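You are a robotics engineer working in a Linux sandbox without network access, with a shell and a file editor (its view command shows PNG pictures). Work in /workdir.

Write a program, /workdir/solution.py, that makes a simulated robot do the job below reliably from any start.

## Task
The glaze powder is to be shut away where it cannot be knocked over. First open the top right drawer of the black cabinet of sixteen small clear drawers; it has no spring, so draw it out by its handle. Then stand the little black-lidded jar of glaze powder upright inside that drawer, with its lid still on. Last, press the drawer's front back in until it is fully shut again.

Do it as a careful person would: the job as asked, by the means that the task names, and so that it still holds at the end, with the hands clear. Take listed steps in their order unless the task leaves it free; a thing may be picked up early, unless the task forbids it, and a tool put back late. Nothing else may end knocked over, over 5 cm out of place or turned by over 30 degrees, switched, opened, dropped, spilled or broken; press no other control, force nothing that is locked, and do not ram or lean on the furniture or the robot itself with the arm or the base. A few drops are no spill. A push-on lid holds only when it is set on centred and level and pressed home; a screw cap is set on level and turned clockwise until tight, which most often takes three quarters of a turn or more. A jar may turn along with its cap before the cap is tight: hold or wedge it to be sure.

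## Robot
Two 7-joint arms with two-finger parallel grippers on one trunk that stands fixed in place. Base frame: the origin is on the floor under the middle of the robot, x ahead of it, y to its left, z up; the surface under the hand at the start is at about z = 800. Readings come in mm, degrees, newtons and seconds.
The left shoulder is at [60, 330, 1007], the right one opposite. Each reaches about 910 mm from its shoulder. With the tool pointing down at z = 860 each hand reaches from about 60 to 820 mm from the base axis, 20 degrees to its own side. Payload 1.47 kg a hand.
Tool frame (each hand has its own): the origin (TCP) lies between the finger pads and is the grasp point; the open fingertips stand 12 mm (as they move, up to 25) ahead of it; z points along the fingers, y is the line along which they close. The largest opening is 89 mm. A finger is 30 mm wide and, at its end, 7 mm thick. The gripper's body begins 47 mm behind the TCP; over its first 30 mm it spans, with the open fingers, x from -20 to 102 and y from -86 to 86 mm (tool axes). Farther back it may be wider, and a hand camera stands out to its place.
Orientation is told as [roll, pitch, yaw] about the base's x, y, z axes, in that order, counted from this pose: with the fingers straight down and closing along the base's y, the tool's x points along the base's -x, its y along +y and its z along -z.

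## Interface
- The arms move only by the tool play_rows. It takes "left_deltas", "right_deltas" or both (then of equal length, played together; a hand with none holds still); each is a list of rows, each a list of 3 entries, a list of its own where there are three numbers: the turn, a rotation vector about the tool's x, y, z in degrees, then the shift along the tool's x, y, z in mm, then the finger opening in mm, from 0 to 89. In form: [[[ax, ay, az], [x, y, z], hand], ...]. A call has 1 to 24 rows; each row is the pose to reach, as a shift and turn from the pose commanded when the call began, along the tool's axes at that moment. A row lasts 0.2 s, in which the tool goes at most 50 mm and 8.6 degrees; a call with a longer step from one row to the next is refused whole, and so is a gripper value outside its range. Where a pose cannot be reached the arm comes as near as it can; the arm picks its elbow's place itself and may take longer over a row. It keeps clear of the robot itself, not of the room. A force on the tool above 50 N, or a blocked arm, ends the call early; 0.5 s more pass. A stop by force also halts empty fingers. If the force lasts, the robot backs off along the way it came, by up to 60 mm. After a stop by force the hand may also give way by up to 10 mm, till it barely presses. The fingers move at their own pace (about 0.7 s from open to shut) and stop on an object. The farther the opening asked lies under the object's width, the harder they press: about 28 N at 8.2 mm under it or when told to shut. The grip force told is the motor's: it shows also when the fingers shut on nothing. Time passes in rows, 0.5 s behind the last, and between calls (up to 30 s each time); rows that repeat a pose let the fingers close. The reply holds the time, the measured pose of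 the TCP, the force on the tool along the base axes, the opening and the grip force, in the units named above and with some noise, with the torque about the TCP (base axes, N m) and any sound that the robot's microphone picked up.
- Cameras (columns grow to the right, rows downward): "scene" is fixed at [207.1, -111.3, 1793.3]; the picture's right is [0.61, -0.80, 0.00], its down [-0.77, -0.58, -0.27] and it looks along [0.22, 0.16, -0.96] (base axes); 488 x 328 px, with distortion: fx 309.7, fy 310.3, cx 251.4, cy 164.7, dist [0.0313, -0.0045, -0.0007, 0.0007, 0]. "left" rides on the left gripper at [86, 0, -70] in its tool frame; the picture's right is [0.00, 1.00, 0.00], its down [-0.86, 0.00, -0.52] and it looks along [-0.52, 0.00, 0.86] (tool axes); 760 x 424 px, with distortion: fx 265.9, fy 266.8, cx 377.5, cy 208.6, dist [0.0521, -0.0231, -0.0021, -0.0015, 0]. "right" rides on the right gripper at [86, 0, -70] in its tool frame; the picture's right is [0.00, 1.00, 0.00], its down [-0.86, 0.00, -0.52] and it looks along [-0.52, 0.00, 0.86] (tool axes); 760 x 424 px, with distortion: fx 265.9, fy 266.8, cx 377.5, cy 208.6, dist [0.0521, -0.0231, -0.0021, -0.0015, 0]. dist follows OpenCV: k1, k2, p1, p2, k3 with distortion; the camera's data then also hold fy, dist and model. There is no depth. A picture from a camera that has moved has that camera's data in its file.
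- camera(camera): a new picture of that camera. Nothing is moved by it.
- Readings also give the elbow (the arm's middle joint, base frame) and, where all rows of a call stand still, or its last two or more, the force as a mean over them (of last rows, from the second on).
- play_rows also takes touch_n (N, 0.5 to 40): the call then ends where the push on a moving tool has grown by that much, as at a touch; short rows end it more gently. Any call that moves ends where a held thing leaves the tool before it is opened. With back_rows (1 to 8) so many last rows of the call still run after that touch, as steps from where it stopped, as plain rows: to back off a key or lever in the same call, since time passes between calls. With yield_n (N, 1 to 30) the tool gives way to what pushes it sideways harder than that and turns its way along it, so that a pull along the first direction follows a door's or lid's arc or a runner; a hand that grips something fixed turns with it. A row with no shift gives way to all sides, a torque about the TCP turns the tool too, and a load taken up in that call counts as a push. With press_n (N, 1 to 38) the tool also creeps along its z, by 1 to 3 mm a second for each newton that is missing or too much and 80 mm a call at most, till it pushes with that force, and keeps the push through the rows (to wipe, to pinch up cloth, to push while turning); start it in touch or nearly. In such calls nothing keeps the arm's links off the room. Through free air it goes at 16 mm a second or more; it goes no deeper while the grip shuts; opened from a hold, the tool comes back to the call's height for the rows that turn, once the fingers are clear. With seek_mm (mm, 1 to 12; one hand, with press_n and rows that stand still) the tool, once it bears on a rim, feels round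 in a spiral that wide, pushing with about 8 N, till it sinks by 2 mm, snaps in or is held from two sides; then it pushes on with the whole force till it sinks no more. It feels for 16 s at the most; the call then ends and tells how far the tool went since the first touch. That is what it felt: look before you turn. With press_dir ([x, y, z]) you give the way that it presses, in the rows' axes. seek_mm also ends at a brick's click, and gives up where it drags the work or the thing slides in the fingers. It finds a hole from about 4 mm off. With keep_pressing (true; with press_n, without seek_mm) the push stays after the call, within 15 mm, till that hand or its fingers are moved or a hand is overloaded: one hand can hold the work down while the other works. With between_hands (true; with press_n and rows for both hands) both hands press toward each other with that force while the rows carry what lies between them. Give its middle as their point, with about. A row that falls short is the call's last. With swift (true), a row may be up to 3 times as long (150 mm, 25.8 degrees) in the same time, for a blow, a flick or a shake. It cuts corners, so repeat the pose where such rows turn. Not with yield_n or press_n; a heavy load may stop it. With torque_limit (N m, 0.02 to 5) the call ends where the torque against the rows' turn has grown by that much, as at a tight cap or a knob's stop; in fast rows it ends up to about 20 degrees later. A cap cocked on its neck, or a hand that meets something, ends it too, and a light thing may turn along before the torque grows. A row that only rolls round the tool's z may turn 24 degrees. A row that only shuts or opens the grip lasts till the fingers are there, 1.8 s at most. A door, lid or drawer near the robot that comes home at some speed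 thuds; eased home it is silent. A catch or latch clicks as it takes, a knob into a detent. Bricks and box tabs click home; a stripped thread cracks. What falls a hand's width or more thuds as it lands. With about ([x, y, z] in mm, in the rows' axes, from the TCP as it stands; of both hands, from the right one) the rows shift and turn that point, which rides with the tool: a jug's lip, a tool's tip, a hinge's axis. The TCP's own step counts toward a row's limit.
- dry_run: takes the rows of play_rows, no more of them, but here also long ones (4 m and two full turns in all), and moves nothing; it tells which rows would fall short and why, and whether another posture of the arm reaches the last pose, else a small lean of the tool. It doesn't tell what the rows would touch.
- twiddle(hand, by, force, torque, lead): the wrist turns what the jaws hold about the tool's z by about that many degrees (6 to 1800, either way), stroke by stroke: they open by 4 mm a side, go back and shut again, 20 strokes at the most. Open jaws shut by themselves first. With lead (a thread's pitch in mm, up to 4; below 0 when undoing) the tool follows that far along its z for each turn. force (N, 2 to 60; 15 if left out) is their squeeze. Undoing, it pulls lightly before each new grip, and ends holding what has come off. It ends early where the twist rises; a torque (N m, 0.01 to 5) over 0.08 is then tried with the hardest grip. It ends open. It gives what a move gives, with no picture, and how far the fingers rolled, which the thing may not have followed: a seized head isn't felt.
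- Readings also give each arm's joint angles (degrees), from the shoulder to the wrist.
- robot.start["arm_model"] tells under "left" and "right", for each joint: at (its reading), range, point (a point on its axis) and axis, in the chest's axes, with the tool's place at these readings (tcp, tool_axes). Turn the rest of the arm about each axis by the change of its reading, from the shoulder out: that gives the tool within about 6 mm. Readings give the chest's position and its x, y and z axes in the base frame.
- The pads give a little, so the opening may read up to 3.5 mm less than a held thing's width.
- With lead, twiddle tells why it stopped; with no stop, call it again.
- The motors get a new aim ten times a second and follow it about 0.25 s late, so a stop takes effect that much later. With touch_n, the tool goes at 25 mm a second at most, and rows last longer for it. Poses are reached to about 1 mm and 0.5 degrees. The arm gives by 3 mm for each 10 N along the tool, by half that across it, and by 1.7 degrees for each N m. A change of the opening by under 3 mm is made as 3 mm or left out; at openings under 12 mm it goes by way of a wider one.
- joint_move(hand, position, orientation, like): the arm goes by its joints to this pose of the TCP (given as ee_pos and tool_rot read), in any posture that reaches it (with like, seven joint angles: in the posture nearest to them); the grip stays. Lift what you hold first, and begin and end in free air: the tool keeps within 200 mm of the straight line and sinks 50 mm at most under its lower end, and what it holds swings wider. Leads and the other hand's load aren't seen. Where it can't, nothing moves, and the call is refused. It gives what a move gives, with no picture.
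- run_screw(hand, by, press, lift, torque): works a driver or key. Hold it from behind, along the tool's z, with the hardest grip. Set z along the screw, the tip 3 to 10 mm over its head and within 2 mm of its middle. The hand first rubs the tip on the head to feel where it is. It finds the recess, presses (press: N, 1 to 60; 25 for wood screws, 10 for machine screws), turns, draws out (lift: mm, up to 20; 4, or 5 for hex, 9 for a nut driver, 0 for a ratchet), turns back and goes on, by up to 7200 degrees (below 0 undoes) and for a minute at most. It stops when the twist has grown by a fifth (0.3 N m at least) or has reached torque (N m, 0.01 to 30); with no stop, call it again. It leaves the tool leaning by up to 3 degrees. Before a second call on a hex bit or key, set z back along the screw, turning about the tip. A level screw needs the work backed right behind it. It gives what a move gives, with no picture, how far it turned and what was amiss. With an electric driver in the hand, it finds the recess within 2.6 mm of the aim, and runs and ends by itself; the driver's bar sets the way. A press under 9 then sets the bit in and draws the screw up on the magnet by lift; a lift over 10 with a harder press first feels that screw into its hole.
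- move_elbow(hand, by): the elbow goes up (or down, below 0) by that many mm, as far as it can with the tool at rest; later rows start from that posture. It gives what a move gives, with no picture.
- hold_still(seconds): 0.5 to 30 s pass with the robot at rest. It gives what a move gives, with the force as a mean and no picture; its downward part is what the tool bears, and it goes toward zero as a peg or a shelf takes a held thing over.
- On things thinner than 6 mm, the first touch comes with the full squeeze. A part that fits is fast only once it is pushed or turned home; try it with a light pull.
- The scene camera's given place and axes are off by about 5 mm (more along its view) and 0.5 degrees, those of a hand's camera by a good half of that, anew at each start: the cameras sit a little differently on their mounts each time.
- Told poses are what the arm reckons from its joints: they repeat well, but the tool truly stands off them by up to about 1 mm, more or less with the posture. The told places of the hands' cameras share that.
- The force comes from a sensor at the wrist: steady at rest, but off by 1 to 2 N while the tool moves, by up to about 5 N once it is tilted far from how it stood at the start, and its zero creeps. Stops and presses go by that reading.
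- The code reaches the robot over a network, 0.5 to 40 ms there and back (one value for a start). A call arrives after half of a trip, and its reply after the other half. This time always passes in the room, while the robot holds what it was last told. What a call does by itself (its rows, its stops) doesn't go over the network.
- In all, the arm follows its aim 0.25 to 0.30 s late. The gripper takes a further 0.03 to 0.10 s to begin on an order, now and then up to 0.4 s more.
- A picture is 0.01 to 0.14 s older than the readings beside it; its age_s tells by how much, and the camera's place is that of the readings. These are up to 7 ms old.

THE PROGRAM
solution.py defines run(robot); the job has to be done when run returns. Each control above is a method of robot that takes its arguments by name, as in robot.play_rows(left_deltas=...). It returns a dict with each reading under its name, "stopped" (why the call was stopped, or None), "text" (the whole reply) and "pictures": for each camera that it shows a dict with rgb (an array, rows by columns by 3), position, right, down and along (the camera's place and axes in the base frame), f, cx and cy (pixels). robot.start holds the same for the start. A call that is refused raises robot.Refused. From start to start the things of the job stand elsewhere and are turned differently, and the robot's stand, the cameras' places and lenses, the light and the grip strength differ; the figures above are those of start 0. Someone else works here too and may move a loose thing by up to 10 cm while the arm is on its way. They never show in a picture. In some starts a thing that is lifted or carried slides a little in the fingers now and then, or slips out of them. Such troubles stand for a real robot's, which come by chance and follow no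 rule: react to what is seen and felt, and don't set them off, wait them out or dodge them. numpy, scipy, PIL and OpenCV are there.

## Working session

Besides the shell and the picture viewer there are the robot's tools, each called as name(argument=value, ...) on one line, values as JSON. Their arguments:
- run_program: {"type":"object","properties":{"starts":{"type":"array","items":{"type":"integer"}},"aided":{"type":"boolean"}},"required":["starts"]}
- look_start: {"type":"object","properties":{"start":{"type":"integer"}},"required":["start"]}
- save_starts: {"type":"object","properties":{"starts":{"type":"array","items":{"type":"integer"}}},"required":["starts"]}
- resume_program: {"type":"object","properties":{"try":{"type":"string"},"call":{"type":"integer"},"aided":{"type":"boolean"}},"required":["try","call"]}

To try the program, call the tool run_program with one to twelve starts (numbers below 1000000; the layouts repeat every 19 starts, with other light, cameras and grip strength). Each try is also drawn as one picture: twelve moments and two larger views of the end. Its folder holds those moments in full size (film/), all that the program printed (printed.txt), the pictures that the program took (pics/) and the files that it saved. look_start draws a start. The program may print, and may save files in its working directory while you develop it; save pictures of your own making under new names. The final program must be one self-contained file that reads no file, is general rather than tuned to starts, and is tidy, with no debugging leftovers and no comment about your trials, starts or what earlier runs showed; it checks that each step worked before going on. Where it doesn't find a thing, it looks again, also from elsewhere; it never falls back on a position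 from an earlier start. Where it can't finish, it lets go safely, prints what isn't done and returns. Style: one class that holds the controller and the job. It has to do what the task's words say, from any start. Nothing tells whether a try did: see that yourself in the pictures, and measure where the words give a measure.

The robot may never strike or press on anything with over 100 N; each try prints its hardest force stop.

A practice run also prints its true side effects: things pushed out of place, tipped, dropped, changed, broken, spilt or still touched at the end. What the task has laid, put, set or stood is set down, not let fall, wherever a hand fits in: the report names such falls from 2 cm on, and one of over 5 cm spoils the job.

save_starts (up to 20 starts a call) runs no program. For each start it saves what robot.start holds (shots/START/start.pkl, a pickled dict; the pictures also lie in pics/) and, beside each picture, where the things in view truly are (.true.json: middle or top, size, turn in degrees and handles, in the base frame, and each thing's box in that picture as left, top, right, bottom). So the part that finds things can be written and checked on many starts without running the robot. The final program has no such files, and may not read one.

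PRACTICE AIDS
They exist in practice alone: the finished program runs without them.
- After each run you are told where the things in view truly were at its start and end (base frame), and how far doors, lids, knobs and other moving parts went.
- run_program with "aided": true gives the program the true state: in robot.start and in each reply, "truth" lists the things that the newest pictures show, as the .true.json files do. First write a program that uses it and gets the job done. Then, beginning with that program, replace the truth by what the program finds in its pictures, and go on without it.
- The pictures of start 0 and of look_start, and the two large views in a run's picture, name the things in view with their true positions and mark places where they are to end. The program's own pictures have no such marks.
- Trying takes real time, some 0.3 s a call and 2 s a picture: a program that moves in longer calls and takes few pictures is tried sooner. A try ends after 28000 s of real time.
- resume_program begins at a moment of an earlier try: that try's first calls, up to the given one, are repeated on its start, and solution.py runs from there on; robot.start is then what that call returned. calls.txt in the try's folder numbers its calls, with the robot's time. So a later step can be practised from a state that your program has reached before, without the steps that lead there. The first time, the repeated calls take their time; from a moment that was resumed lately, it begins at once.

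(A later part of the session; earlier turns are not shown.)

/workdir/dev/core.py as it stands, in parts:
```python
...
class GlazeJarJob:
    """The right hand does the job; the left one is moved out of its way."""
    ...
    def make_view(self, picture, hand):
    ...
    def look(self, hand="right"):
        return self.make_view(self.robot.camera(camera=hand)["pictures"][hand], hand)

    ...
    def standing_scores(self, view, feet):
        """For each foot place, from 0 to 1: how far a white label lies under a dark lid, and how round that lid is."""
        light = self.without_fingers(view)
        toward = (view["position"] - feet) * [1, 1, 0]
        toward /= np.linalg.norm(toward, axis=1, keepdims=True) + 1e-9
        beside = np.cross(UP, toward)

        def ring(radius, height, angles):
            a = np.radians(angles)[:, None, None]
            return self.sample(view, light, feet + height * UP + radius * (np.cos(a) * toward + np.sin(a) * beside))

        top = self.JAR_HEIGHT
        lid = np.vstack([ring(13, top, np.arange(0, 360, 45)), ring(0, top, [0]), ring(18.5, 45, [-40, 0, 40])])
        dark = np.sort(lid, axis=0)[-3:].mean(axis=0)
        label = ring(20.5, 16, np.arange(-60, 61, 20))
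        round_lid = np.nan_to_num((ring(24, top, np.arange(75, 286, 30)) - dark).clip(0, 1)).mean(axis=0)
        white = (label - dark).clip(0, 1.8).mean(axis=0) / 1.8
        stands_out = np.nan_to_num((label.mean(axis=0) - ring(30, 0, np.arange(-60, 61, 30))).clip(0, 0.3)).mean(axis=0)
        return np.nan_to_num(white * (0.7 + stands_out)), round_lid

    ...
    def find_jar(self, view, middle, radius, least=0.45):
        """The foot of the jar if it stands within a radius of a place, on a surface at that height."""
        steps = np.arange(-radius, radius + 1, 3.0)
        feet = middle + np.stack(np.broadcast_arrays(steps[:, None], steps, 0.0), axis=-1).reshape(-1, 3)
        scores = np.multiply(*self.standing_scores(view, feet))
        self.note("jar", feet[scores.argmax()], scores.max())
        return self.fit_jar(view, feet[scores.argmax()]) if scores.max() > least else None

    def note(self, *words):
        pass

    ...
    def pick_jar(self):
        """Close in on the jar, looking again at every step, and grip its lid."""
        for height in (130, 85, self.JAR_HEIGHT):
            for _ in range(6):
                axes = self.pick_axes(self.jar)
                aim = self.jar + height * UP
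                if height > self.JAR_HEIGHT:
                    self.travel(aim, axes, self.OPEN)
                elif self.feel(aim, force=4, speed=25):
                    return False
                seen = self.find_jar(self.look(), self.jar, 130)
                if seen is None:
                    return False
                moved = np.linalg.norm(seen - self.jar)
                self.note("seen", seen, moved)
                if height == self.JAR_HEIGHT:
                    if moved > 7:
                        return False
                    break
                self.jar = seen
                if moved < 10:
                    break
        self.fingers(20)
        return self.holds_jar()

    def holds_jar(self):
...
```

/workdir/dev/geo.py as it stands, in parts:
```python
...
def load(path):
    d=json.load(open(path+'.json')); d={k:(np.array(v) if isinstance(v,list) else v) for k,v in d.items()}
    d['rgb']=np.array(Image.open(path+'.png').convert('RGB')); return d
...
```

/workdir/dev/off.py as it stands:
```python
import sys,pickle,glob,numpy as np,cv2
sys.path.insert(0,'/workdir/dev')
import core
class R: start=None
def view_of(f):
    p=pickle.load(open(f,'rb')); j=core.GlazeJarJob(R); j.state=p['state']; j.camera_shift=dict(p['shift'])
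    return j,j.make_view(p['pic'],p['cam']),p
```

View /tmp/z.png

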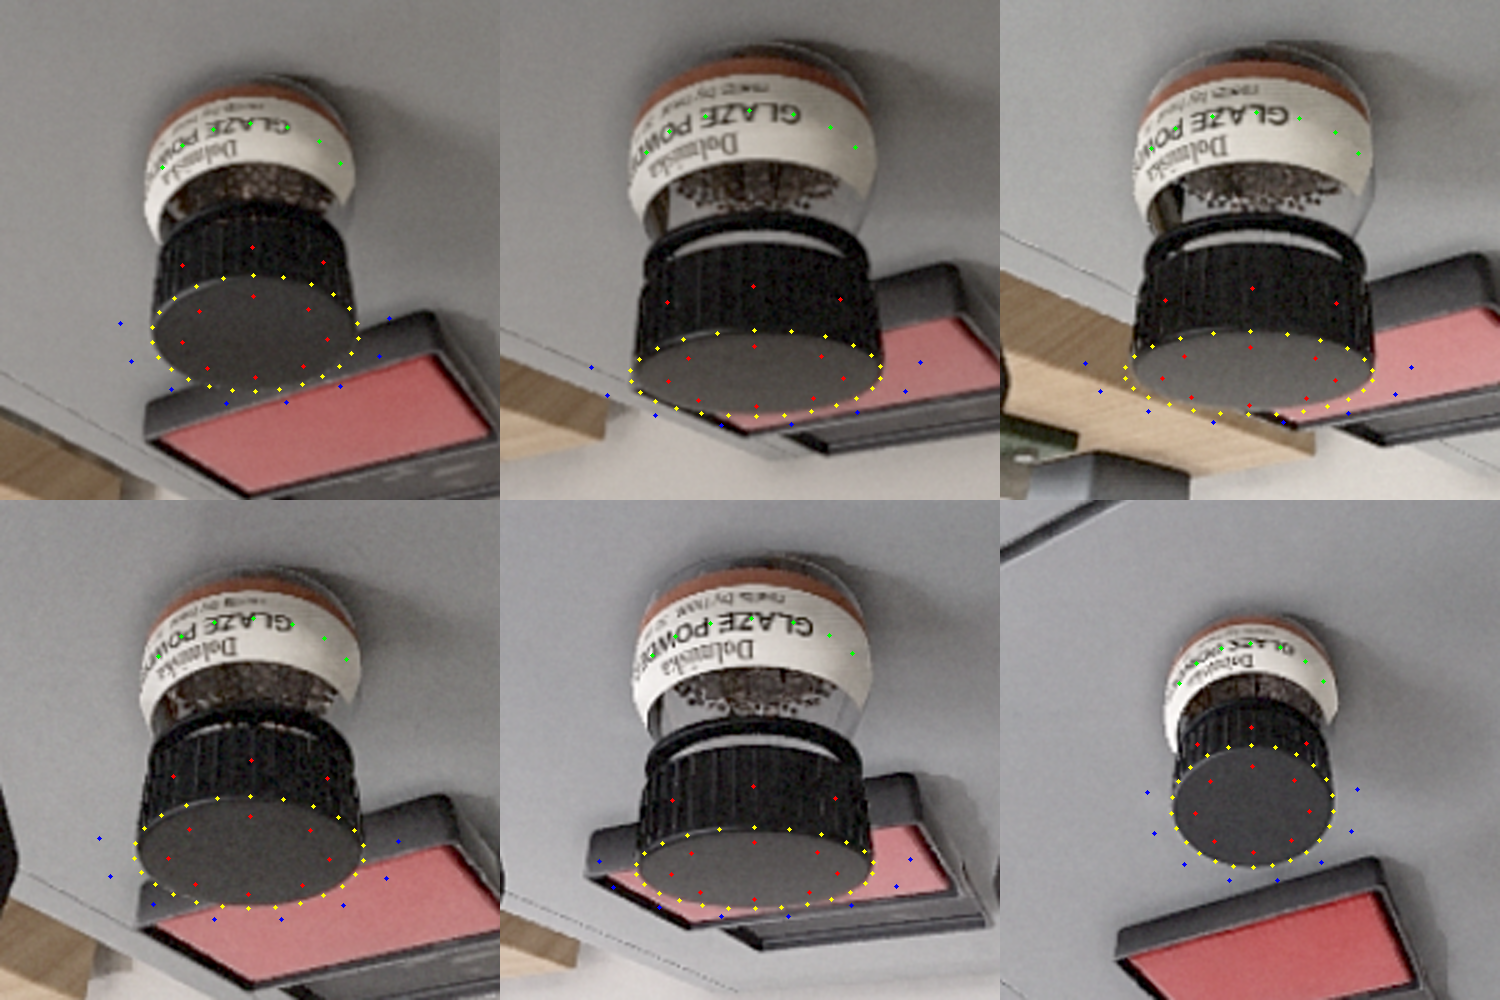

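```bash
cd /workdir; python - <<'EOF'
s=open('dev/core.py').read()
s=s.replace('''        label = ring(20.5, 16, np.arange(-60, 61, 20))
''','''        label = np.max([ring(radius, height, np.arange(-60, 61, 20)) for radius, height in ((21, 13), (20, 17), (19, 21))], axis=0)
''')
s=s.replace('''                seen = self.find_jar(self.look(), self.jar, 130)
                if seen is None:
                    return False
                moved = np.linalg.norm(seen - self.jar)
                self.note("seen", seen, moved)
                if height == self.JAR_HEIGHT:
                    if moved > 7:
                        return False
                    break
''','''                if height == self.JAR_HEIGHT:
                    if self.find_jar(self.look(), self.jar, 6, least=0.2) is None:
                        return False
                    break
                seen = self.find_jar(self.look(), self.jar, 130, least=0.4)
                if seen is None:
                    return False
                moved = np.linalg.norm(seen - self.jar)
                self.note("seen", seen, moved)
''')
open('dev/core.py','w').write(s)
EOF
python - <<'EOF'
import sys; sys.path.insert(0,'/workdir/dev')
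from off import *
for f in sorted(glob.glob('/workdir/runs/005_start*/v0[012]*.pkl')):
    j,v,p=view_of(f)
    c=np.array(p['truth']['glaze powder jar']['centre']); foot=np.append(c[:2],800)
    if c[2]>830 or v['tcp'][1]>-100: continue
    steps=np.arange(-300,301,3.); feet=foot+np.stack(np.broadcast_arrays(steps[:,None],steps,0.),-1).reshape(-1,3)
    a,b=j.standing_scores(v,feet); d=np.linalg.norm(feet-foot,axis=1); s=a*b
    print(f[-22:],v['tcp'][2],'true %.2f (label %.2f) at %.0f; false %.2f (label %.2f)'%(s[d<8].max(),a[d<8].max(),d[d<25][s[d<25].argmax()],s[d>25].max(),a[d>25].max()))
for n in range(19):
    st=pickle.load(open(f'/workdir/shots/{n}/start.pkl','rb')); j=core.GlazeJarJob(R); j.state=st
    import json
    T=json.load(open(glob.glob(f'/workdir/shots/{n}/pics/*scene.true.json')[0]))
    T=T if isinstance(T,list) else T.get('things',T.get('truth'))
    c=[t for t in T if t['name']=='glaze powder jar'][0]['centre']; foot=np.append(c[:2],800)
    v=j.make_view(st['pictures']['right'],'right')
    steps=np.arange(-400,401,3.); feet=np.array([500,-100,800])+np.stack(np.broadcast_arrays(steps[:,None],steps,0.),-1).reshape(-1,3)
    a,b=j.standing_scores(v,feet); d=np.linalg.norm(feet-foot,axis=1); s=a*b
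    print(n,'true %.2f false %.2f'%(s[d<12].max(),s[d>25].max()),feet[d>25][s[d>25].argmax()])
EOF
```

```text
ns/005_start3/v014.pkl 1059.1 true 0.79 (label 0.83) at 4; false 0.37 (label 0.65)
ns/005_start3/v016.pkl 930.5 true 0.87 (label 0.89) at 3; false 0.40 (label 0.99)
ns/005_start3/v018.pkl 884.5 true 0.67 (label 0.89) at 3; false 0.21 (label 0.56)
ns/005_start3/v020.pkl 851.5 true 0.45 (label 0.63) at 3; false 0.15 (label 0.44)
ns/005_start3/v024.pkl 1059.7 true 0.67 (label 0.70) at 4; false 0.35 (label 0.66)
ns/005_start3/v026.pkl 929.5 true 0.85 (label 0.88) at 3; false 0.37 (label 0.99)
ns/005_start3/v028.pkl 885.7 true 0.68 (label 0.91) at 3; false 0.18 (label 0.55)
ns/005_start4/v014.pkl 1060.1 true 0.60 (label 0.62) at 4; false 0.30 (label 0.73)
ns/005_start4/v016.pkl 929.7 true 0.79 (label 0.81) at 3; false 0.28 (label 0.94)
ns/005_start4/v018.pkl 884.7 true 0.60 (label 0.81) at 3; false 0.24 (label 0.91)
ns/005_start4/v020.pkl 851.5 true 0.37 (label 0.51) at 3; false 0.08 (label 0.84)
ns/005_start4/v024.pkl 1059.2 true 0.69 (label 0.72) at 4; false 0.28 (label 0.71)
ns/005_start4/v026.pkl 929.4 true 0.79 (label 0.80) at 3; false 0.32 (label 0.93)
ns/005_start4/v028.pkl 885.3 true 0.57 (label 0.81) at 3; false 0.23 (label 0.90)
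ns/005_start6/v014.pkl 1059.9 true 0.81 (label 0.85) at 4; false 0.30 (label 0.66)
ns/005_start6/v016.pkl 930.5 true 0.89 (label 0.89) at 3; false 0.34 (label 0.87)
ns/005_start6/v018.pkl 885.5 true 0.69 (label 0.93) at 3; false 0.46 (label 0.64)
ns/005_start6/v020.pkl 851.1 true 0.70 (label 0.80) at 3; false 0.12 (label 0.46)
ns/005_start7/v014.pkl 1059.6 true 0.81 (label 0.85) at 3; false 0.23 (label 0.69)
ns/005_start7/v016.pkl 929.7 true 0.82 (label 0.88) at 6; false 0.39 (label 0.97)
ns/005_start7/v018.pkl 885.3 true 0.61 (label 0.91) at 4; false 0.20 (label 0.89)
ns/005_start7/v020.pkl 851.3 true 0.41 (label 0.61) at 4; false 0.10 (label 0.50)
ns/005_start7/v024.pkl 1060.0 true 0.82 (label 0.85) at 7; false 0.24 (label 0.71)
ns/005_start7/v026.pkl 930.4 true 0.82 (label 0.89) at 0; false 0.40 (label 0.96)
ns/005_start7/v028.pkl 884.8 true 0.62 (label 0.91) at 0; false 0.22 (label 0.87)
0 true 0.75 false 0.13 [ 553. -269.  800.]
1 true 0.71 false 0.17 [ 550. -284.  800.]
2 true 0.86 false 0.18 [ 688. -332.  800.]
3 true 0.82 false 0.17 [ 691. -323.  800.]
4 true 0.72 false 0.07 [ 595. -362.  800.]
5 true 0.70 false 0.14 [ 574. -323.  800.]
6 true 0.84 false 0.23 [ 673. -326.  800.]
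7 true 0.79 false 0.16 [ 598. -287.  800.]
8 true 0.67 false 0.19 [ 685. -323.  800.]
9 true 0.81 false 0.18 [ 595. -284.  800.]
10 true 0.73 false 0.15 [ 517. -329.  800.]
11 true 0.47 false 0.09 [619. -26. 800.]
12 true 0.88 false 0.15 [ 598. -227.  800.]
13 true 0.69 false 0.14 [ 559. -323.  800.]
14 true 0.74 false 0.15 [ 544. -296.  800.]
15 true 0.60 false 0.15 [ 577. -326.  800.]
16 true 0.78 false 0.15 [ 646. -323.  800.]
17 true 0.79 false 0.14 [ 550. -257.  800.]
18 true 0.80 false 0.23 [ 715. -323.  800.]
```

```bash
cd /workdir; cat dev/core.py dev/wrap.py > solution.py
```

```text
(no output)
```

run_program(starts=[3,4,7,8,9,13,14,15,16,17], aided=true)

```text
start 3: the program ran to its end; ended at 66 s after 36 calls; force stops 0; side effects: none; picture: runs/006_start3/film.png
truly, at the start (base frame, mm): top right parts cabinet drawer middle [709.0, 24.0, 1048.0], slid to 0.0 (shut 0.0, open 125.0); glaze powder jar middle [549.0, -260.0, 824.0], turned -90.0 degrees; top right parts cabinet drawer inside top [710.0, 24.0, 1031.0], turned -90.0 degrees; model door step middle [667.0, 217.0, 1035.0], turned -99.0 degrees
truly, at the end (base frame, mm): top right parts cabinet drawer middle [709.0, 24.0, 1048.0], slid to -0.0 (shut 0.0, open 125.0); glaze powder jar middle [682.0, 24.0, 1055.0], turned -57.0 degrees; top right parts cabinet drawer inside top [711.0, 24.0, 1031.0], turned -90.0 degrees; lid middle [682.0, 24.0, 1076.0], turned -57.0 degrees; model kerbstone middle [667.0, 24.0, 964.0], turned -82.0 degrees; top third parts cabinet drawer middle [709.0, 121.0, 1048.0], slid to 0.0 (shut 0.0, open 125.0); model plank middle [664.0, 121.0, 959.0], turned -95.0 degrees; second right parts cabinet drawer middle [709.0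, 24.0, 975.0], slid to 0.0 (shut 0.0, open 125.0); model kerbstone middle [707.0, 24.0, 964.0], turned -96.0 degrees; model door step middle [667.0, 217.0, 1035.0], turned -99.0 degrees; second third parts cabinet drawer middle [709.0, 121.0, 975.0], slid to 0.0 (shut 0.0, open 125.0); model plank middle [709.0, 124.0, 959.0], turned -90.0 degrees; balsa strip middle [669.0, 25.0, 887.0], turned -83.0 degrees; top second parts cabinet drawer middle [709.0, 218.0, 1048.0], slid to 0.0 (shut 0.0, open 125.0); model door step middle [710.0, 220.0, 1035.0], turned -83.0 degrees; third right parts cabinet drawer middle [709.0, 24.0, 902.0], slid to 0.0 (shut 0.0, open 125.0)
truly, parts that move: top right parts cabinet drawer slides from 0 (shut) to 125 (open) mm: 0 at the start, 0 to 119.4 on the way, -0 at the end; top second parts cabinet drawer slides from 0 (shut) to 125 (open) mm: 0 at the start, 0 to 0 on the way, 0 at the end; top left parts cabinet drawer slides from 0 (shut) to 125 (open) mm: 0 at the start, 0 to 0 on the way, 0 at the end; top third parts cabinet drawer slides from 0 (shut) to 125 (open) mm: 0 at the start, 0 to 0 on the way, 0 at the end; second second parts cabinet drawer slides from 0 (shut) to 125 (open) mm: 0 at the start, 0 to 0 on the way, 0 at the end; second left parts cabinet drawer slides from 0 (shut) to 125 (open) mm: 0 at the start, 0 to 0 on the way, 0 at the end; second right parts cabinet drawer slides from 0 (shut) to 125 (open) mm: 0 at the start, 0 to 0 on the way, 0 at the end; second third parts cabinet drawer slides from 0 (shut) to 125 (open) mm: 0 at the start, 0 to 0 on the way, 0 at the end
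Done: the jar stands in the shut drawer.

start 4: the program ran to its end; ended at 66 s after 36 calls; force stops 0; side effects: none; picture: runs/006_start4/film.png
truly, at the start (base frame, mm): top right parts cabinet drawer middle [709.0, 24.0, 1048.0], slid to 0.0 (shut 0.0, open 125.0); glaze powder jar middle [450.0, -301.0, 824.0], turned -90.0 degrees; top right parts cabinet drawer inside top [711.0, 24.0, 1031.0], turned -90.0 degrees; model door step middle [667.0, 216.0, 1035.0], turned -99.0 degrees; top third parts cabinet drawer middle [709.0, 121.0, 1048.0], slid to 0.0 (shut 0.0, open 125.0); model plank middle [664.0, 121.0, 959.0], turned -95.0 degrees; top second parts cabinet drawer middle [709.0, 218.0, 1048.0], slid to 0.0 (shut 0.0, open 125.0); model door step middle [710.0, 220.0, 1035.0], turned -83.0 degrees; model kerbstone middle [667.0, 24.0, 964.0], turned -82.0 degrees; model cobble middle [666.0, 315.0, 1036.0], turned -86.0 degrees; cork tile middle [668.0, 218.0, 960.0], turned -97.0 degrees; second third parts cabinet drawer middle [709.0, 121.0, 975.0], slid to 0.0 (shut 0.0, open 125.0); second right parts cabinet drawer middle [709.0, 24.0, 975.0], slid to 0.0 (shut 0.0, open 125.0); model plank middle [709.0, 124.0, 959.0], turned -90.0 degrees; marker pen middle [470.0, 59.0, 809.0], turned -80.0 degrees; top left parts cabinet drawer middle [709.0, 315.0, 1048.0], slid to 0.0 (shut 0.0, open 125.0)
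truly, at the end (base frame, mm): top right parts cabinet drawer middle [709.0, 24.0, 1048.0], slid to -0.0 (shut 0.0, open 125.0); glaze powder jar middle [687.0, 24.0, 1055.0], turned -52.0 degrees; top right parts cabinet drawer inside top [711.0, 24.0, 1031.0], turned -90.0 degrees; lid middle [687.0, 24.0, 1076.0], turned -52.0 degrees; model kerbstone middle [667.0, 24.0, 964.0], turned -82.0 degrees; top third parts cabinet drawer middle [709.0, 121.0, 1048.0], slid to 0.0 (shut 0.0, open 125.0); model plank middle [664.0, 121.0, 959.0], turned -95.0 degrees; second right parts cabinet drawer middle [709.0, 24.0, 975.0], slid to 0.0 (shut 0.0, open 125.0); model kerbstone middle [707.0, 24.0, 964.0], turned -96.0 degrees; model door step middle [667.0, 216.0, 1035.0], turned -99.0 degrees; second third parts cabinet drawer middle [709.0, 121.0, 975.0], slid to 0.0 (shut 0.0, open 125.0); model plank middle [709.0, 124.0, 959.0], turned -90.0 degrees; balsa strip middle [669.0, 24.0, 887.0], turned -83.0 degrees; top second parts cabinet drawer middle [709.0, 218.0, 1048.0], slid to 0.0 (shut 0.0, open 125.0); model door step middle [710.0, 220.0, 1035.0], turned -83.0 degrees; third right parts cabinet drawer middle [709.0, 24.0, 902.0], slid to 0.0 (shut 0.0, open 125.0)
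truly, parts that move: top right parts cabinet drawer slides from 0 (shut) to 125 (open) mm: 0 at the start, 0 to 120.3 on the way, -0 at the end; top third parts cabinet drawer slides from 0 (shut) to 125 (open) mm: 0 at the start, 0 to 0 on the way, 0 at the end; top second parts cabinet drawer slides from 0 (shut) to 125 (open) mm: 0 at the start, 0 to 0 on the way, 0 at the end; second third parts cabinet drawer slides from 0 (shut) to 125 (open) mm: 0 at the start, 0 to 0 on the way, 0 at the end; second right parts cabinet drawer slides from 0 (shut) to 125 (open) mm: 0 at the start, 0 to 0 on the way, 0 at the end; top left parts cabinet drawer slides from 0 (shut) to 125 (open) mm: 0 at the start, 0 to 0 on the way, 0 at the end; second second parts cabinet drawer slides from 0 (shut) to 125 (open) mm: 0 at the start, 0 to 0 on the way, 0 at the end; second left parts cabinet drawer slides from 0 (shut) to 125 (open) mm: 0 at the start, 0 to 0 on the way, 0 at the end
Done: the jar stands in the shut drawer.

start 7: the program ran to its end; ended at 65 s after 36 calls; force stops 0; side effects: none; picture: runs/006_start7/film.png
truly, at the start (base frame, mm): top right parts cabinet drawer middle [709.0, 24.0, 1048.0], slid to 0.0 (shut 0.0, open 125.0); glaze powder jar middle [450.0, -219.0, 824.0], turned -90.0 degrees; top right parts cabinet drawer inside top [711.0, 24.0, 1031.0], turned -90.0 degrees; lid middle [450.0, -219.0, 845.0], turned -90.0 degrees; record board middle [480.0, -79.0, 801.0], turned -86.0 degrees; model door step middle [667.0, 216.0, 1035.0], turned -99.0 degrees
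truly, at the end (base frame, mm): top right parts cabinet drawer middle [709.0, 24.0, 1048.0], slid to -0.0 (shut 0.0, open 125.0); glaze powder jar middle [682.0, 25.0, 1055.0], turned -66.0 degrees; top right parts cabinet drawer inside top [711.0, 24.0, 1031.0], turned -90.0 degrees; lid middle [682.0, 25.0, 1076.0], turned -66.0 degrees; model kerbstone middle [667.0, 24.0, 964.0], turned -82.0 degrees; top third parts cabinet drawer middle [709.0, 121.0, 1048.0], slid to 0.0 (shut 0.0, open 125.0); model plank middle [664.0, 121.0, 959.0], turned -95.0 degrees; second right parts cabinet drawer middle [709.0, 24.0, 975.0], slid to 0.0 (shut 0.0, open 125.0); model kerbstone middle [707.0, 24.0, 964.0], turned -96.0 degrees; model door step middle [667.0, 216.0, 1035.0], turned -99.0 degrees; second third parts cabinet drawer middle [709.0, 121.0, 975.0], slid to 0.0 (shut 0.0, open 125.0); model plank middle [709.0, 124.0, 959.0], turned -90.0 degrees; top second parts cabinet drawer middle [709.0, 218.0, 1048.0], slid to 0.0 (shut 0.0, open 125.0); balsa strip middle [669.0, 24.0, 887.0], turned -83.0 degrees; model door step middle [710.0, 220.0, 1035.0], turned -83.0 degrees; cork tile middle [668.0, 218.0, 960.0], turned -97.0 degrees
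truly, parts that move: top right parts cabinet drawer slides from 0 (shut) to 125 (open) mm: 0 at the start, 0 to 119.9 on the way, -0 at the end; top second parts cabinet drawer slides from 0 (shut) to 125 (open) mm: 0 at the start, 0 to 0 on the way, 0 at the end; top left parts cabinet drawer slides from 0 (shut) to 125 (open) mm: 0 at the start, 0 to 0 on the way, 0 at the end; top third parts cabinet drawer slides from 0 (shut) to 125 (open) mm: 0 at the start, 0 to 0 on the way, 0 at the end; second second parts cabinet drawer slides from 0 (shut) to 125 (open) mm: 0 at the start, 0 to 0 on the way, 0 at the end; second left parts cabinet drawer slides from 0 (shut) to 125 (open) mm: 0 at the start, 0 to 0 on the way, 0 at the end; second right parts cabinet drawer slides from 0 (shut) to 125 (open) mm: 0 at the start, 0 to 0 on the way, 0 at the end; second third parts cabinet drawer slides from 0 (shut) to 125 (open) mm: 0 at the start, 0 to 0 on the way, 0 at the end
Done: the jar stands in the shut drawer.

start 8: the program ran to its end; ended at 67 s after 36 calls; force stops 0; side effects: none; picture: runs/006_start8/film.png
truly, at the start (base frame, mm): top right parts cabinet drawer middle [709.0, 24.0, 1048.0], slid to 0.0 (shut 0.0, open 125.0); glaze powder jar middle [531.0, -260.0, 824.0], turned -90.0 degrees; top right parts cabinet drawer inside top [710.0, 24.0, 1031.0], turned -90.0 degrees
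truly, at the end (base frame, mm): top right parts cabinet drawer middle [709.0, 24.0, 1048.0], slid to -0.0 (shut 0.0, open 125.0); glaze powder jar middle [685.0, 24.0, 1055.0], turned -58.0 degrees; top right parts cabinet drawer inside top [711.0, 24.0, 1031.0], turned -90.0 degrees; lid middle [685.0, 24.0, 1076.0], turned -58.0 degrees; model kerbstone middle [667.0, 24.0, 964.0], turned -82.0 degrees; top third parts cabinet drawer middle [709.0, 121.0, 1048.0], slid to 0.0 (shut 0.0, open 125.0); model plank middle [664.0, 121.0, 959.0], turned -95.0 degrees; second right parts cabinet drawer middle [709.0, 24.0, 975.0], slid to 0.0 (shut 0.0, open 125.0); model kerbstone middle [707.0, 24.0, 964.0], turned -96.0 degrees; model door step middle [667.0, 217.0, 1035.0], turned -99.0 degrees; second third parts cabinet drawer middle [709.0, 121.0, 975.0], slid to 0.0 (shut 0.0, open 125.0); model plank middle [709.0, 124.0, 959.0], turned -90.0 degrees; top second parts cabinet drawer middle [709.0, 218.0, 1048.0], slid to 0.0 (shut 0.0, open 125.0); balsa strip middle [669.0, 25.0, 887.0], turned -83.0 degrees; model door step middle [710.0, 220.0, 1035.0], turned -83.0 degrees; cork tile middle [668.0, 218.0, 960.0], turned -97.0 degrees
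truly, parts that move: top right parts cabinet drawer slides from 0 (shut) to 125 (open) mm: 0 at the start, 0 to 120.7 on the way, -0 at the end; top second parts cabinet drawer slides from 0 (shut) to 125 (open) mm: 0 at the start, 0 to 0 on the way, 0 at the end; top left parts cabinet drawer slides from 0 (shut) to 125 (open) mm: 0 at the start, 0 to 0 on the way, 0 at the end; top third parts cabinet drawer slides from 0 (shut) to 125 (open) mm: 0 at the start, 0 to 0 on the way, 0 at the end; second second parts cabinet drawer slides from 0 (shut) to 125 (open) mm: 0 at the start, 0 to 0 on the way, 0 at the end; second left parts cabinet drawer slides from 0 (shut) to 125 (open) mm: 0 at the start, 0 to 0 on the way, 0 at the end; second third parts cabinet drawer slides from 0 (shut) to 125 (open) mm: 0 at the start, 0 to 0 on the way, 0 at the end; second right parts cabinet drawer slides from 0 (shut) to 125 (open) mm: 0 at the start, 0 to 0 on the way, 0 at the end
Done: the jar stands in the shut drawer.

start 9: the program ran to its end; ended at 64 s after 36 calls; force stops 0; side effects: none; picture: runs/006_start9/film.png
truly, at the start (base frame, mm): top right parts cabinet drawer middle [709.0, 24.0, 1048.0], slid to 0.0 (shut 0.0, open 125.0); glaze powder jar middle [450.0, -213.0, 824.0], turned -90.0 degrees; top right parts cabinet drawer inside top [711.0, 24.0, 1031.0], turned -90.0 degrees; model door step middle [667.0, 216.0, 1035.0], turned -99.0 degrees; top third parts cabinet drawer middle [709.0, 121.0, 1048.0], slid to 0.0 (shut 0.0, open 125.0); top second parts cabinet drawer middle [709.0, 218.0, 1048.0], slid to 0.0 (shut 0.0, open 125.0); model plank middle [664.0, 121.0, 959.0], turned -95.0 degrees; model cobble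 middle [666.0, 315.0, 1036.0], turned -86.0 degrees; model door step middle [710.0, 220.0, 1035.0], turned -83.0 degrees; cork tile middle [668.0, 218.0, 960.0], turned -97.0 degrees; model kerbstone middle [667.0, 24.0, 964.0], turned -82.0 degrees; second third parts cabinet drawer middle [709.0, 121.0, 975.0], slid to 0.0 (shut 0.0, open 125.0); top left parts cabinet drawer middle [709.0, 315.0, 1048.0], slid to 0.0 (shut 0.0, open 125.0); marker pen middle [470.0, 147.0, 809.0], turned -80.0 degrees; second second parts cabinet drawer middle [709.0, 218.0, 975.0], slid to 0.0 (shut 0.0, open 125.0); model plank middle [709.0, 124.0, 959.0], turned -90.0 degrees
truly, at the end (base frame, mm): top right parts cabinet drawer middle [709.0, 24.0, 1048.0], slid to -0.0 (shut 0.0, open 125.0); glaze powder jar middle [681.0, 24.0, 1055.0], turned -67.0 degrees; top right parts cabinet drawer inside top [711.0, 24.0, 1031.0], turned -90.0 degrees; lid middle [681.0, 24.0, 1076.0], turned -67.0 degrees; model kerbstone middle [667.0, 24.0, 964.0], turned -82.0 degrees; top third parts cabinet drawer middle [709.0, 121.0, 1048.0], slid to 0.0 (shut 0.0, open 125.0); model plank middle [664.0, 121.0, 959.0], turned -95.0 degrees; second right parts cabinet drawer middle [709.0, 24.0, 975.0], slid to 0.0 (shut 0.0, open 125.0); model kerbstone middle [707.0, 24.0, 964.0], turned -96.0 degrees; model door step middle [667.0, 216.0, 1035.0], turned -99.0 degrees; second third parts cabinet drawer middle [709.0, 121.0, 975.0], slid to 0.0 (shut 0.0, open 125.0); model plank middle [709.0, 124.0, 959.0], turned -90.0 degrees; top second parts cabinet drawer middle [709.0, 218.0, 1048.0], slid to 0.0 (shut 0.0, open 125.0); balsa strip middle [669.0, 24.0, 887.0], turned -83.0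 degrees; model door step middle [710.0, 220.0, 1035.0], turned -83.0 degrees; third right parts cabinet drawer middle [709.0, 24.0, 902.0], slid to 0.0 (shut 0.0, open 125.0)
truly, parts that move: top right parts cabinet drawer slides from 0 (shut) to 125 (open) mm: 0 at the start, 0 to 120 on the way, -0 at the end; top third parts cabinet drawer slides from 0 (shut) to 125 (open) mm: 0 at the start, 0 to 0 on the way, 0 at the end; top second parts cabinet drawer slides from 0 (shut) to 125 (open) mm: 0 at the start, 0 to 0 on the way, 0 at the end; second third parts cabinet drawer slides from 0 (shut) to 125 (open) mm: 0 at the start, 0 to 0 on the way, 0 at the end; top left parts cabinet drawer slides from 0 (shut) to 125 (open) mm: 0 at the start, 0 to 0 on the way, 0 at the end; second second parts cabinet drawer slides from 0 (shut) to 125 (open) mm: 0 at the start, 0 to 0 on the way, 0 at the end; second left parts cabinet drawer slides from 0 (shut) to 125 (open) mm: 0 at the start, 0 to 0 on the way, 0 at the end; second right parts cabinet drawer slides from 0 (shut) to 125 (open) mm: 0 at the start, 0 to 0 on the way, 0 at the end
Done: the jar stands in the shut drawer.

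start 13: the program ran to its end; ended at 60 s after 50 calls; force stops 0; side effects: none; picture: runs/006_start13/film.png
truly, at the start (base frame, mm): top right parts cabinet drawer middle [709.0, 24.0, 1048.0], slid to 0.0 (shut 0.0, open 125.0); glaze powder jar middle [414.0, -260.0, 824.0], turned -90.0 degrees; top right parts cabinet drawer inside top [710.0, 24.0, 1031.0], turned -90.0 degrees; model door step middle [667.0, 217.0, 1035.0], turned -99.0 degrees; top third parts cabinet drawer middle [709.0, 121.0, 1048.0], slid to 0.0 (shut 0.0, open 125.0); top second parts cabinet drawer middle [709.0, 218.0, 1048.0], slid to 0.0 (shut 0.0, open 125.0); model plank middle [664.0, 121.0, 959.0], turned -95.0 degrees; model cobble middle [666.0, 315.0, 1036.0], turned -86.0 degrees; model door step middle [710.0, 220.0, 1035.0], turned -83.0 degrees; cork tile middle [668.0, 218.0, 960.0], turned -97.0 degrees; lid middle [414.0, -260.0, 845.0], turned -90.0 degrees; model kerbstone middle [667.0, 24.0, 964.0], turned -82.0 degrees; marker pen middle [434.0, 100.0, 809.0], turned -80.0 degrees; second third parts cabinet drawer middle [709.0, 121.0, 975.0], slid to 0.0 (shut 0.0, open 125.0); top left parts cabinet drawer middle [709.0, 315.0, 1048.0], slid to 0.0 (shut 0.0, open 125.0); model plank middle [709.0, 124.0, 959.0], turned -90.0 degrees
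truly, at the end (base frame, mm): top right parts cabinet drawer middle [588.0, 24.0, 1048.0], slid to 120.4 (shut 0.0, open 125.0); glaze powder jar middle [414.0, -260.0, 824.0], turned -90.0 degrees; top right parts cabinet drawer inside top [590.0, 24.0, 1031.0], turned -90.0 degrees; lid middle [414.0, -260.0, 845.0], turned -90.0 degrees; ink pad middle [564.0, -300.0, 808.0], turned -90.0 degrees; record board middle [444.0, -120.0, 801.0], turned -86.0 degrees; rubber stamp middle [614.0, -170.0, 839.0], turned -90.0 degrees; model door step middle [667.0, 217.0, 1035.0], turned -99.0 degrees; top second parts cabinet drawer middle [709.0, 218.0, 1048.0], slid to 0.0 (shut 0.0, open 125.0); top left parts cabinet drawer middle [709.0, 315.0, 1048.0], slid to 0.0 (shut 0.0, open 125.0); marker pen middle [434.0, 100.0, 809.0], turned -80.0 degrees; model door step middle [710.0, 220.0, 1035.0], turned -83.0 degrees; model cobble middle [708.0, 317.0, 1036.0], turned -94.0 degrees; top third parts cabinet drawer middle [709.0, 121.0, 1048.0], slid to 0.0 (shut 0.0, open 125.0); model timber beam middle [665.0, 24.0, 816.0], turned -82.0 degrees; balsa strip middle [669.0, 25.0, 887.0], turned -83.0 degrees
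truly, parts that move: top right parts cabinet drawer slides from 0 (shut) to 125 (open) mm: 0 at the start, 0 to 120.4 on the way, 120.4 at the end; top third parts cabinet drawer slides from 0 (shut) to 125 (open) mm: 0 at the start, 0 to 0 on the way, 0 at the end; top second parts cabinet drawer slides from 0 (shut) to 125 (open) mm: 0 at the start, 0 to 0 on the way, 0 at the end; second third parts cabinet drawer slides from 0 (shut) to 125 (open) mm: 0 at the start, 0 to 0 on the way, 0 at the end; top left parts cabinet drawer slides from 0 (shut) to 125 (open) mm: 0 at the start, 0 to 0 on the way, 0 at the end; second second parts cabinet drawer slides from 0 (shut) to 125 (open) mm: 0 at the start, 0 to 0 on the way, 0 at the end; second left parts cabinet drawer slides from 0 (shut) to 125 (open) mm: 0 at the start, 0 to 0 on the way, 0 at the end; second right parts cabinet drawer slides from 0 (shut) to 125 (open) mm: 0 at the start, 0 to 0 on the way, 0 at the end
Not done: stand the jar in it, shut the drawer: the jar could not be carried

start 14: the program ran to its end; ended at 65 s after 36 calls; force stops 0; side effects: none; picture: runs/006_start14/film.png
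truly, at the start (base frame, mm): top right parts cabinet drawer middle [659.0, 24.0, 1048.0], slid to 0.0 (shut 0.0, open 125.0); glaze powder jar middle [400.0, -229.0, 824.0], turned -90.0 degrees; top right parts cabinet drawer inside top [661.0, 24.0, 1031.0], turned -90.0 degrees; model door step middle [617.0, 216.0, 1035.0], turned -99.0 degrees; top third parts cabinet drawer middle [659.0, 121.0, 1048.0], slid to 0.0 (shut 0.0, open 125.0); top second parts cabinet drawer middle [659.0, 218.0, 1048.0], slid to 0.0 (shut 0.0, open 125.0); model plank middle [614.0, 121.0, 959.0], turned -95.0 degrees; model kerbstone middle [617.0, 24.0, 964.0], turned -82.0 degrees; model door step middle [660.0, 220.0, 1035.0], turned -83.0 degrees
truly, at the end (base frame, mm): top right parts cabinet drawer middle [659.0, 24.0, 1048.0], slid to -0.0 (shut 0.0, open 125.0); glaze powder jar middle [634.0, 24.0, 1055.0], turned -67.0 degrees; top right parts cabinet drawer inside top [661.0, 24.0, 1031.0], turned -90.0 degrees; lid middle [634.0, 24.0, 1076.0], turned -67.0 degrees; model kerbstone middle [617.0, 24.0, 964.0], turned -82.0 degrees; top third parts cabinet drawer middle [659.0, 121.0, 1048.0], slid to 0.0 (shut 0.0, open 125.0); model plank middle [614.0, 121.0, 959.0], turned -95.0 degrees; second right parts cabinet drawer middle [659.0, 24.0, 975.0], slid to 0.0 (shut 0.0, open 125.0); model kerbstone middle [657.0, 24.0, 964.0], turned -96.0 degrees; model door step middle [617.0, 216.0, 1035.0], turned -99.0 degrees; second third parts cabinet drawer middle [659.0, 121.0, 975.0], slid to 0.0 (shut 0.0, open 125.0); model plank middle [659.0, 124.0, 959.0], turned -90.0 degrees; balsa strip middle [619.0, 24.0, 887.0], turned -83.0 degrees; top second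 parts cabinet drawer middle [659.0, 218.0, 1048.0], slid to 0.0 (shut 0.0, open 125.0); model door step middle [660.0, 220.0, 1035.0], turned -83.0 degrees; cork tile middle [618.0, 218.0, 960.0], turned -97.0 degrees
truly, parts that move: top right parts cabinet drawer slides from 0 (shut) to 125 (open) mm: 0 at the start, 0 to 119.9 on the way, -0 at the end; top third parts cabinet drawer slides from 0 (shut) to 125 (open) mm: 0 at the start, 0 to 0 on the way, 0 at the end; top second parts cabinet drawer slides from 0 (shut) to 125 (open) mm: 0 at the start, 0 to 0 on the way, 0 at the end; top left parts cabinet drawer slides from 0 (shut) to 125 (open) mm: 0 at the start, 0 to 0 on the way, 0 at the end; second second parts cabinet drawer slides from 0 (shut) to 125 (open) mm: 0 at the start, 0 to 0 on the way, 0 at the end; second left parts cabinet drawer slides from 0 (shut) to 125 (open) mm: 0 at the start, 0 to 0 on the way, 0 at the end; second third parts cabinet drawer slides from 0 (shut) to 125 (open) mm: 0 at the start, 0 to 0 on the way, 0 at the end; second right parts cabinet drawer slides from 0 (shut) to 125 (open) mm: 0 at the start, 0 to 0 on the way, 0 at the end
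Done: the jar stands in the shut drawer.

start 15: the program ran to its end; ended at 65 s after 36 calls; force stops 0; side effects: none; picture: runs/006_start15/film.png
truly, at the start (base frame, mm): top right parts cabinet drawer middle [609.0, 24.0, 1048.0], slid to 0.0 (shut 0.0, open 125.0); glaze powder jar middle [435.0, -260.0, 824.0], turned -90.0 degrees; top right parts cabinet drawer inside top [611.0, 24.0, 1031.0], turned -90.0 degrees; model door step middle [567.0, 216.0, 1035.0], turned -99.0 degrees; model kerbstone middle [567.0, 24.0, 964.0], turned -82.0 degrees; lid middle [435.0, -260.0, 845.0], turned -90.0 degrees; top third parts cabinet drawer middle [609.0, 121.0, 1048.0], slid to 0.0 (shut 0.0, open 125.0); second right parts cabinet drawer middle [609.0, 24.0, 975.0], slid to 0.0 (shut 0.0, open 125.0); top second parts cabinet drawer middle [609.0, 218.0, 1048.0], slid to 0.0 (shut 0.0, open 125.0); model door step middle [610.0, 220.0, 1035.0], turned -83.0 degrees; model cobble middle [566.0, 315.0, 1036.0], turned -86.0 degrees; model plank middle [564.0, 121.0, 959.0], turned -95.0 degrees; record board middle [465.0, -120.0, 801.0], turned -86.0 degrees; cork tile middle [568.0, 218.0, 960.0], turned -97.0 degrees; balsa strip middle [569.0, 24.0, 887.0], turned -83.0 degrees; top left parts cabinet drawer middle [609.0, 315.0, 1048.0], slid to 0.0 (shut 0.0, open 125.0)
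truly, at the end (base frame, mm): top right parts cabinet drawer middle [609.0, 24.0, 1048.0], slid to -0.0 (shut 0.0, open 125.0); glaze powder jar middle [585.0, 24.0, 1055.0], turned -57.0 degrees; top right parts cabinet drawer inside top [611.0, 24.0, 1031.0], turned -90.0 degrees; lid middle [585.0, 24.0, 1076.0], turned -57.0 degrees; model kerbstone middle [567.0, 24.0, 964.0], turned -82.0 degrees; top third parts cabinet drawer middle [609.0, 121.0, 1048.0], slid to 0.0 (shut 0.0, open 125.0); model plank middle [564.0, 121.0, 959.0], turned -95.0 degrees; second right parts cabinet drawer middle [609.0, 24.0, 975.0], slid to 0.0 (shut 0.0, open 125.0); model kerbstone middle [607.0, 24.0, 964.0], turned -96.0 degrees; model door step middle [567.0, 216.0, 1035.0], turned -99.0 degrees; second third parts cabinet drawer middle [609.0, 121.0, 975.0], slid to 0.0 (shut 0.0, open 125.0); model plank middle [609.0, 124.0, 959.0], turned -90.0 degrees; model cobble middle [566.0, 315.0, 1036.0], turned -86.0 degrees; balsa strip middle [569.0, 24.0, 887.0], turned -83.0 degrees; top second parts cabinet drawer middle [609.0, 218.0, 1048.0], slid to 0.0 (shut 0.0, open 125.0); model door step middle [610.0, 220.0, 1035.0], turned -83.0 degrees
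truly, parts that move: top right parts cabinet drawer slides from 0 (shut) to 125 (open) mm: 0 at the start, 0 to 120.3 on the way, -0 at the end; top third parts cabinet drawer slides from 0 (shut) to 125 (open) mm: 0 at the start, 0 to 0 on the way, 0 at the end; second right parts cabinet drawer slides from 0 (shut) to 125 (open) mm: 0 at the start, 0 to 0 on the way, 0 at the end; top second parts cabinet drawer slides from 0 (shut) to 125 (open) mm: 0 at the start, 0 to 0 on the way, 0 at the end; top left parts cabinet drawer slides from 0 (shut) to 125 (open) mm: 0 at the start, 0 to 0 on the way, 0 at the end; second second parts cabinet drawer slides from 0 (shut) to 125 (open) mm: 0 at the start, 0 to 0 on the way, 0 at the end; second left parts cabinet drawer slides from 0 (shut) to 125 (open) mm: 0 at the start, 0 to 0 on the way, 0 at the end; second third parts cabinet drawer slides from 0 (shut) to 125 (open) mm: 0 at the start, 0 to 0 on the way, 0 at the end
Done: the jar stands in the shut drawer.

start 16: the program ran to its end; ended at 65 s after 36 calls; force stops 0; side effects: none; picture: runs/006_start16/film.png
truly, at the start (base frame, mm): top right parts cabinet drawer middle [709.0, 24.0, 1048.0], slid to 0.0 (shut 0.0, open 125.0); glaze powder jar middle [499.0, -260.0, 824.0], turned -90.0 degrees; top right parts cabinet drawer inside top [711.0, 24.0, 1031.0], turned -90.0 degrees; lid middle [499.0, -260.0, 845.0], turned -90.0 degrees
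truly, at the end (base frame, mm): top right parts cabinet drawer middle [709.0, 24.0, 1048.0], slid to -0.0 (shut 0.0, open 125.0); glaze powder jar middle [682.0, 24.0, 1055.0], turned -58.0 degrees; top right parts cabinet drawer inside top [711.0, 24.0, 1031.0], turned -90.0 degrees; lid middle [682.0, 24.0, 1076.0], turned -58.0 degrees; model kerbstone middle [667.0, 24.0, 964.0], turned -82.0 degrees; top third parts cabinet drawer middle [709.0, 121.0, 1048.0], slid to 0.0 (shut 0.0, open 125.0); model plank middle [664.0, 121.0, 959.0], turned -95.0 degrees; second right parts cabinet drawer middle [709.0, 24.0, 975.0], slid to 0.0 (shut 0.0, open 125.0); model kerbstone middle [707.0, 24.0, 964.0], turned -96.0 degrees; model door step middle [667.0, 216.0, 1035.0], turned -99.0 degrees; second third parts cabinet drawer middle [709.0, 121.0, 975.0], slid to 0.0 (shut 0.0, open 125.0); model plank middle [709.0, 124.0, 959.0], turned -90.0 degrees; top second parts cabinet drawer middle [709.0, 218.0, 1048.0], slid to 0.0 (shut 0.0, open 125.0); balsa strip middle [669.0, 24.0, 887.0], turned -83.0 degrees; model door step middle [710.0, 220.0, 1035.0], turned -83.0 degrees; cork tile middle [668.0, 218.0, 960.0], turned -97.0 degrees
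truly, parts that move: top right parts cabinet drawer slides from 0 (shut) to 125 (open) mm: 0 at the start, 0 to 120 on the way, -0 at the end; top second parts cabinet drawer slides from 0 (shut) to 125 (open) mm: 0 at the start, 0 to 0 on the way, 0 at the end; top left parts cabinet drawer slides from 0 (shut) to 125 (open) mm: 0 at the start, 0 to 0 on the way, 0 at the end; top third parts cabinet drawer slides from 0 (shut) to 125 (open) mm: 0 at the start, 0 to 0 on the way, 0 at the end; second second parts cabinet drawer slides from 0 (shut) to 125 (open) mm: 0 at the start, 0 to 0 on the way, 0 at the end; second left parts cabinet drawer slides from 0 (shut) to 125 (open) mm: 0 at the start, 0 to 0 on the way, 0 at the end; second right parts cabinet drawer slides from 0 (shut) to 125 (open) mm: 0 at the start, 0 to 0 on the way, 0 at the end; second third parts cabinet drawer slides from 0 (shut) to 125 (open) mm: 0 at the start, 0 to 0 on the way, 0 at the end
Done: the jar stands in the shut drawer.

start 17: the program ran to its end; ended at 64 s after 36 calls; force stops 0; side effects: none; picture: runs/006_start17/film.png
truly, at the start (base frame, mm): top right parts cabinet drawer middle [659.0, 24.0, 1048.0], slid to 0.0 (shut 0.0, open 125.0); glaze powder jar middle [400.0, -185.0, 824.0], turned -90.0 degrees; model door step middle [617.0, 216.0, 1035.0], turned -99.0 degrees; top third parts cabinet drawer middle [659.0, 121.0, 1048.0], slid to 0.0 (shut 0.0, open 125.0); top second parts cabinet drawer middle [659.0, 218.0, 1048.0], slid to 0.0 (shut 0.0, open 125.0); model plank middle [614.0, 121.0, 959.0], turned -95.0 degrees; model door step middle [660.0, 220.0, 1035.0], turned -83.0 degrees; model kerbstone middle [617.0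, 24.0, 964.0], turned -82.0 degrees; model cobble middle [616.0, 315.0, 1036.0], turned -86.0 degrees; cork tile middle [618.0, 218.0, 960.0], turned -97.0 degrees; second third parts cabinet drawer middle [659.0, 121.0, 975.0], slid to 0.0 (shut 0.0, open 125.0); model plank middle [659.0, 124.0, 959.0], turned -90.0 degrees; second right parts cabinet drawer middle [659.0, 24.0, 975.0], slid to 0.0 (shut 0.0, open 125.0); second second parts cabinet drawer middle [659.0, 218.0, 975.0], slid to 0.0 (shut 0.0, open 125.0); model kerbstone middle [657.0, 24.0, 964.0], turned -96.0 degrees; top left parts cabinet drawer middle [659.0, 315.0, 1048.0], slid to 0.0 (shut 0.0, open 125.0)
truly, at the end (base frame, mm): top right parts cabinet drawer middle [659.0, 24.0, 1048.0], slid to -0.0 (shut 0.0, open 125.0); glaze powder jar middle [624.0, 25.0, 1055.0], turned -73.0 degrees; lid middle [624.0, 25.0, 1076.0], turned -73.0 degrees; model kerbstone middle [617.0, 24.0, 964.0], turned -82.0 degrees; top third parts cabinet drawer middle [659.0, 121.0, 1048.0], slid to 0.0 (shut 0.0, open 125.0); model plank middle [614.0, 121.0, 959.0], turned -95.0 degrees; second right parts cabinet drawer middle [659.0, 24.0, 975.0], slid to 0.0 (shut 0.0, open 125.0); model kerbstone middle [657.0, 24.0, 964.0], turned -96.0 degrees; model door step middle [617.0, 216.0, 1035.0], turned -99.0 degrees; second third parts cabinet drawer middle [659.0, 121.0, 975.0], slid to 0.0 (shut 0.0, open 125.0); model plank middle [659.0, 124.0, 959.0], turned -90.0 degrees; balsa strip middle [619.0, 24.0, 887.0], turned -83.0 degrees; top second parts cabinet drawer middle [659.0, 218.0, 1048.0], slid to 0.0 (shut 0.0, open 125.0); model door step middle [660.0, 220.0, 1035.0], turned -83.0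 degrees; third right parts cabinet drawer middle [659.0, 24.0, 902.0], slid to 0.0 (shut 0.0, open 125.0); cork tile middle [618.0, 218.0, 960.0], turned -97.0 degrees
truly, parts that move: top right parts cabinet drawer slides from 0 (shut) to 125 (open) mm: 0 at the start, 0 to 119.3 on the way, -0 at the end; top third parts cabinet drawer slides from 0 (shut) to 125 (open) mm: 0 at the start, 0 to 0 on the way, 0 at the end; top second parts cabinet drawer slides from 0 (shut) to 125 (open) mm: 0 at the start, 0 to 0 on the way, 0 at the end; second third parts cabinet drawer slides from 0 (shut) to 125 (open) mm: 0 at the start, 0 to 0 on the way, 0 at the end; second right parts cabinet drawer slides from 0 (shut) to 125 (open) mm: 0 at the start, 0 to 0 on the way, 0 at the end; second second parts cabinet drawer slides from 0 (shut) to 125 (open) mm: 0 at the start, 0 to 0 on the way, 0 at the end; top left parts cabinet drawer slides from 0 (shut) to 125 (open) mm: 0 at the start, 0 to 0 on the way, 0 at the end; second left parts cabinet drawer slides from 0 (shut) to 125 (open) mm: 0 at the start, 0 to 0 on the way, 0 at the end
Done: the jar stands in the shut drawer.
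```

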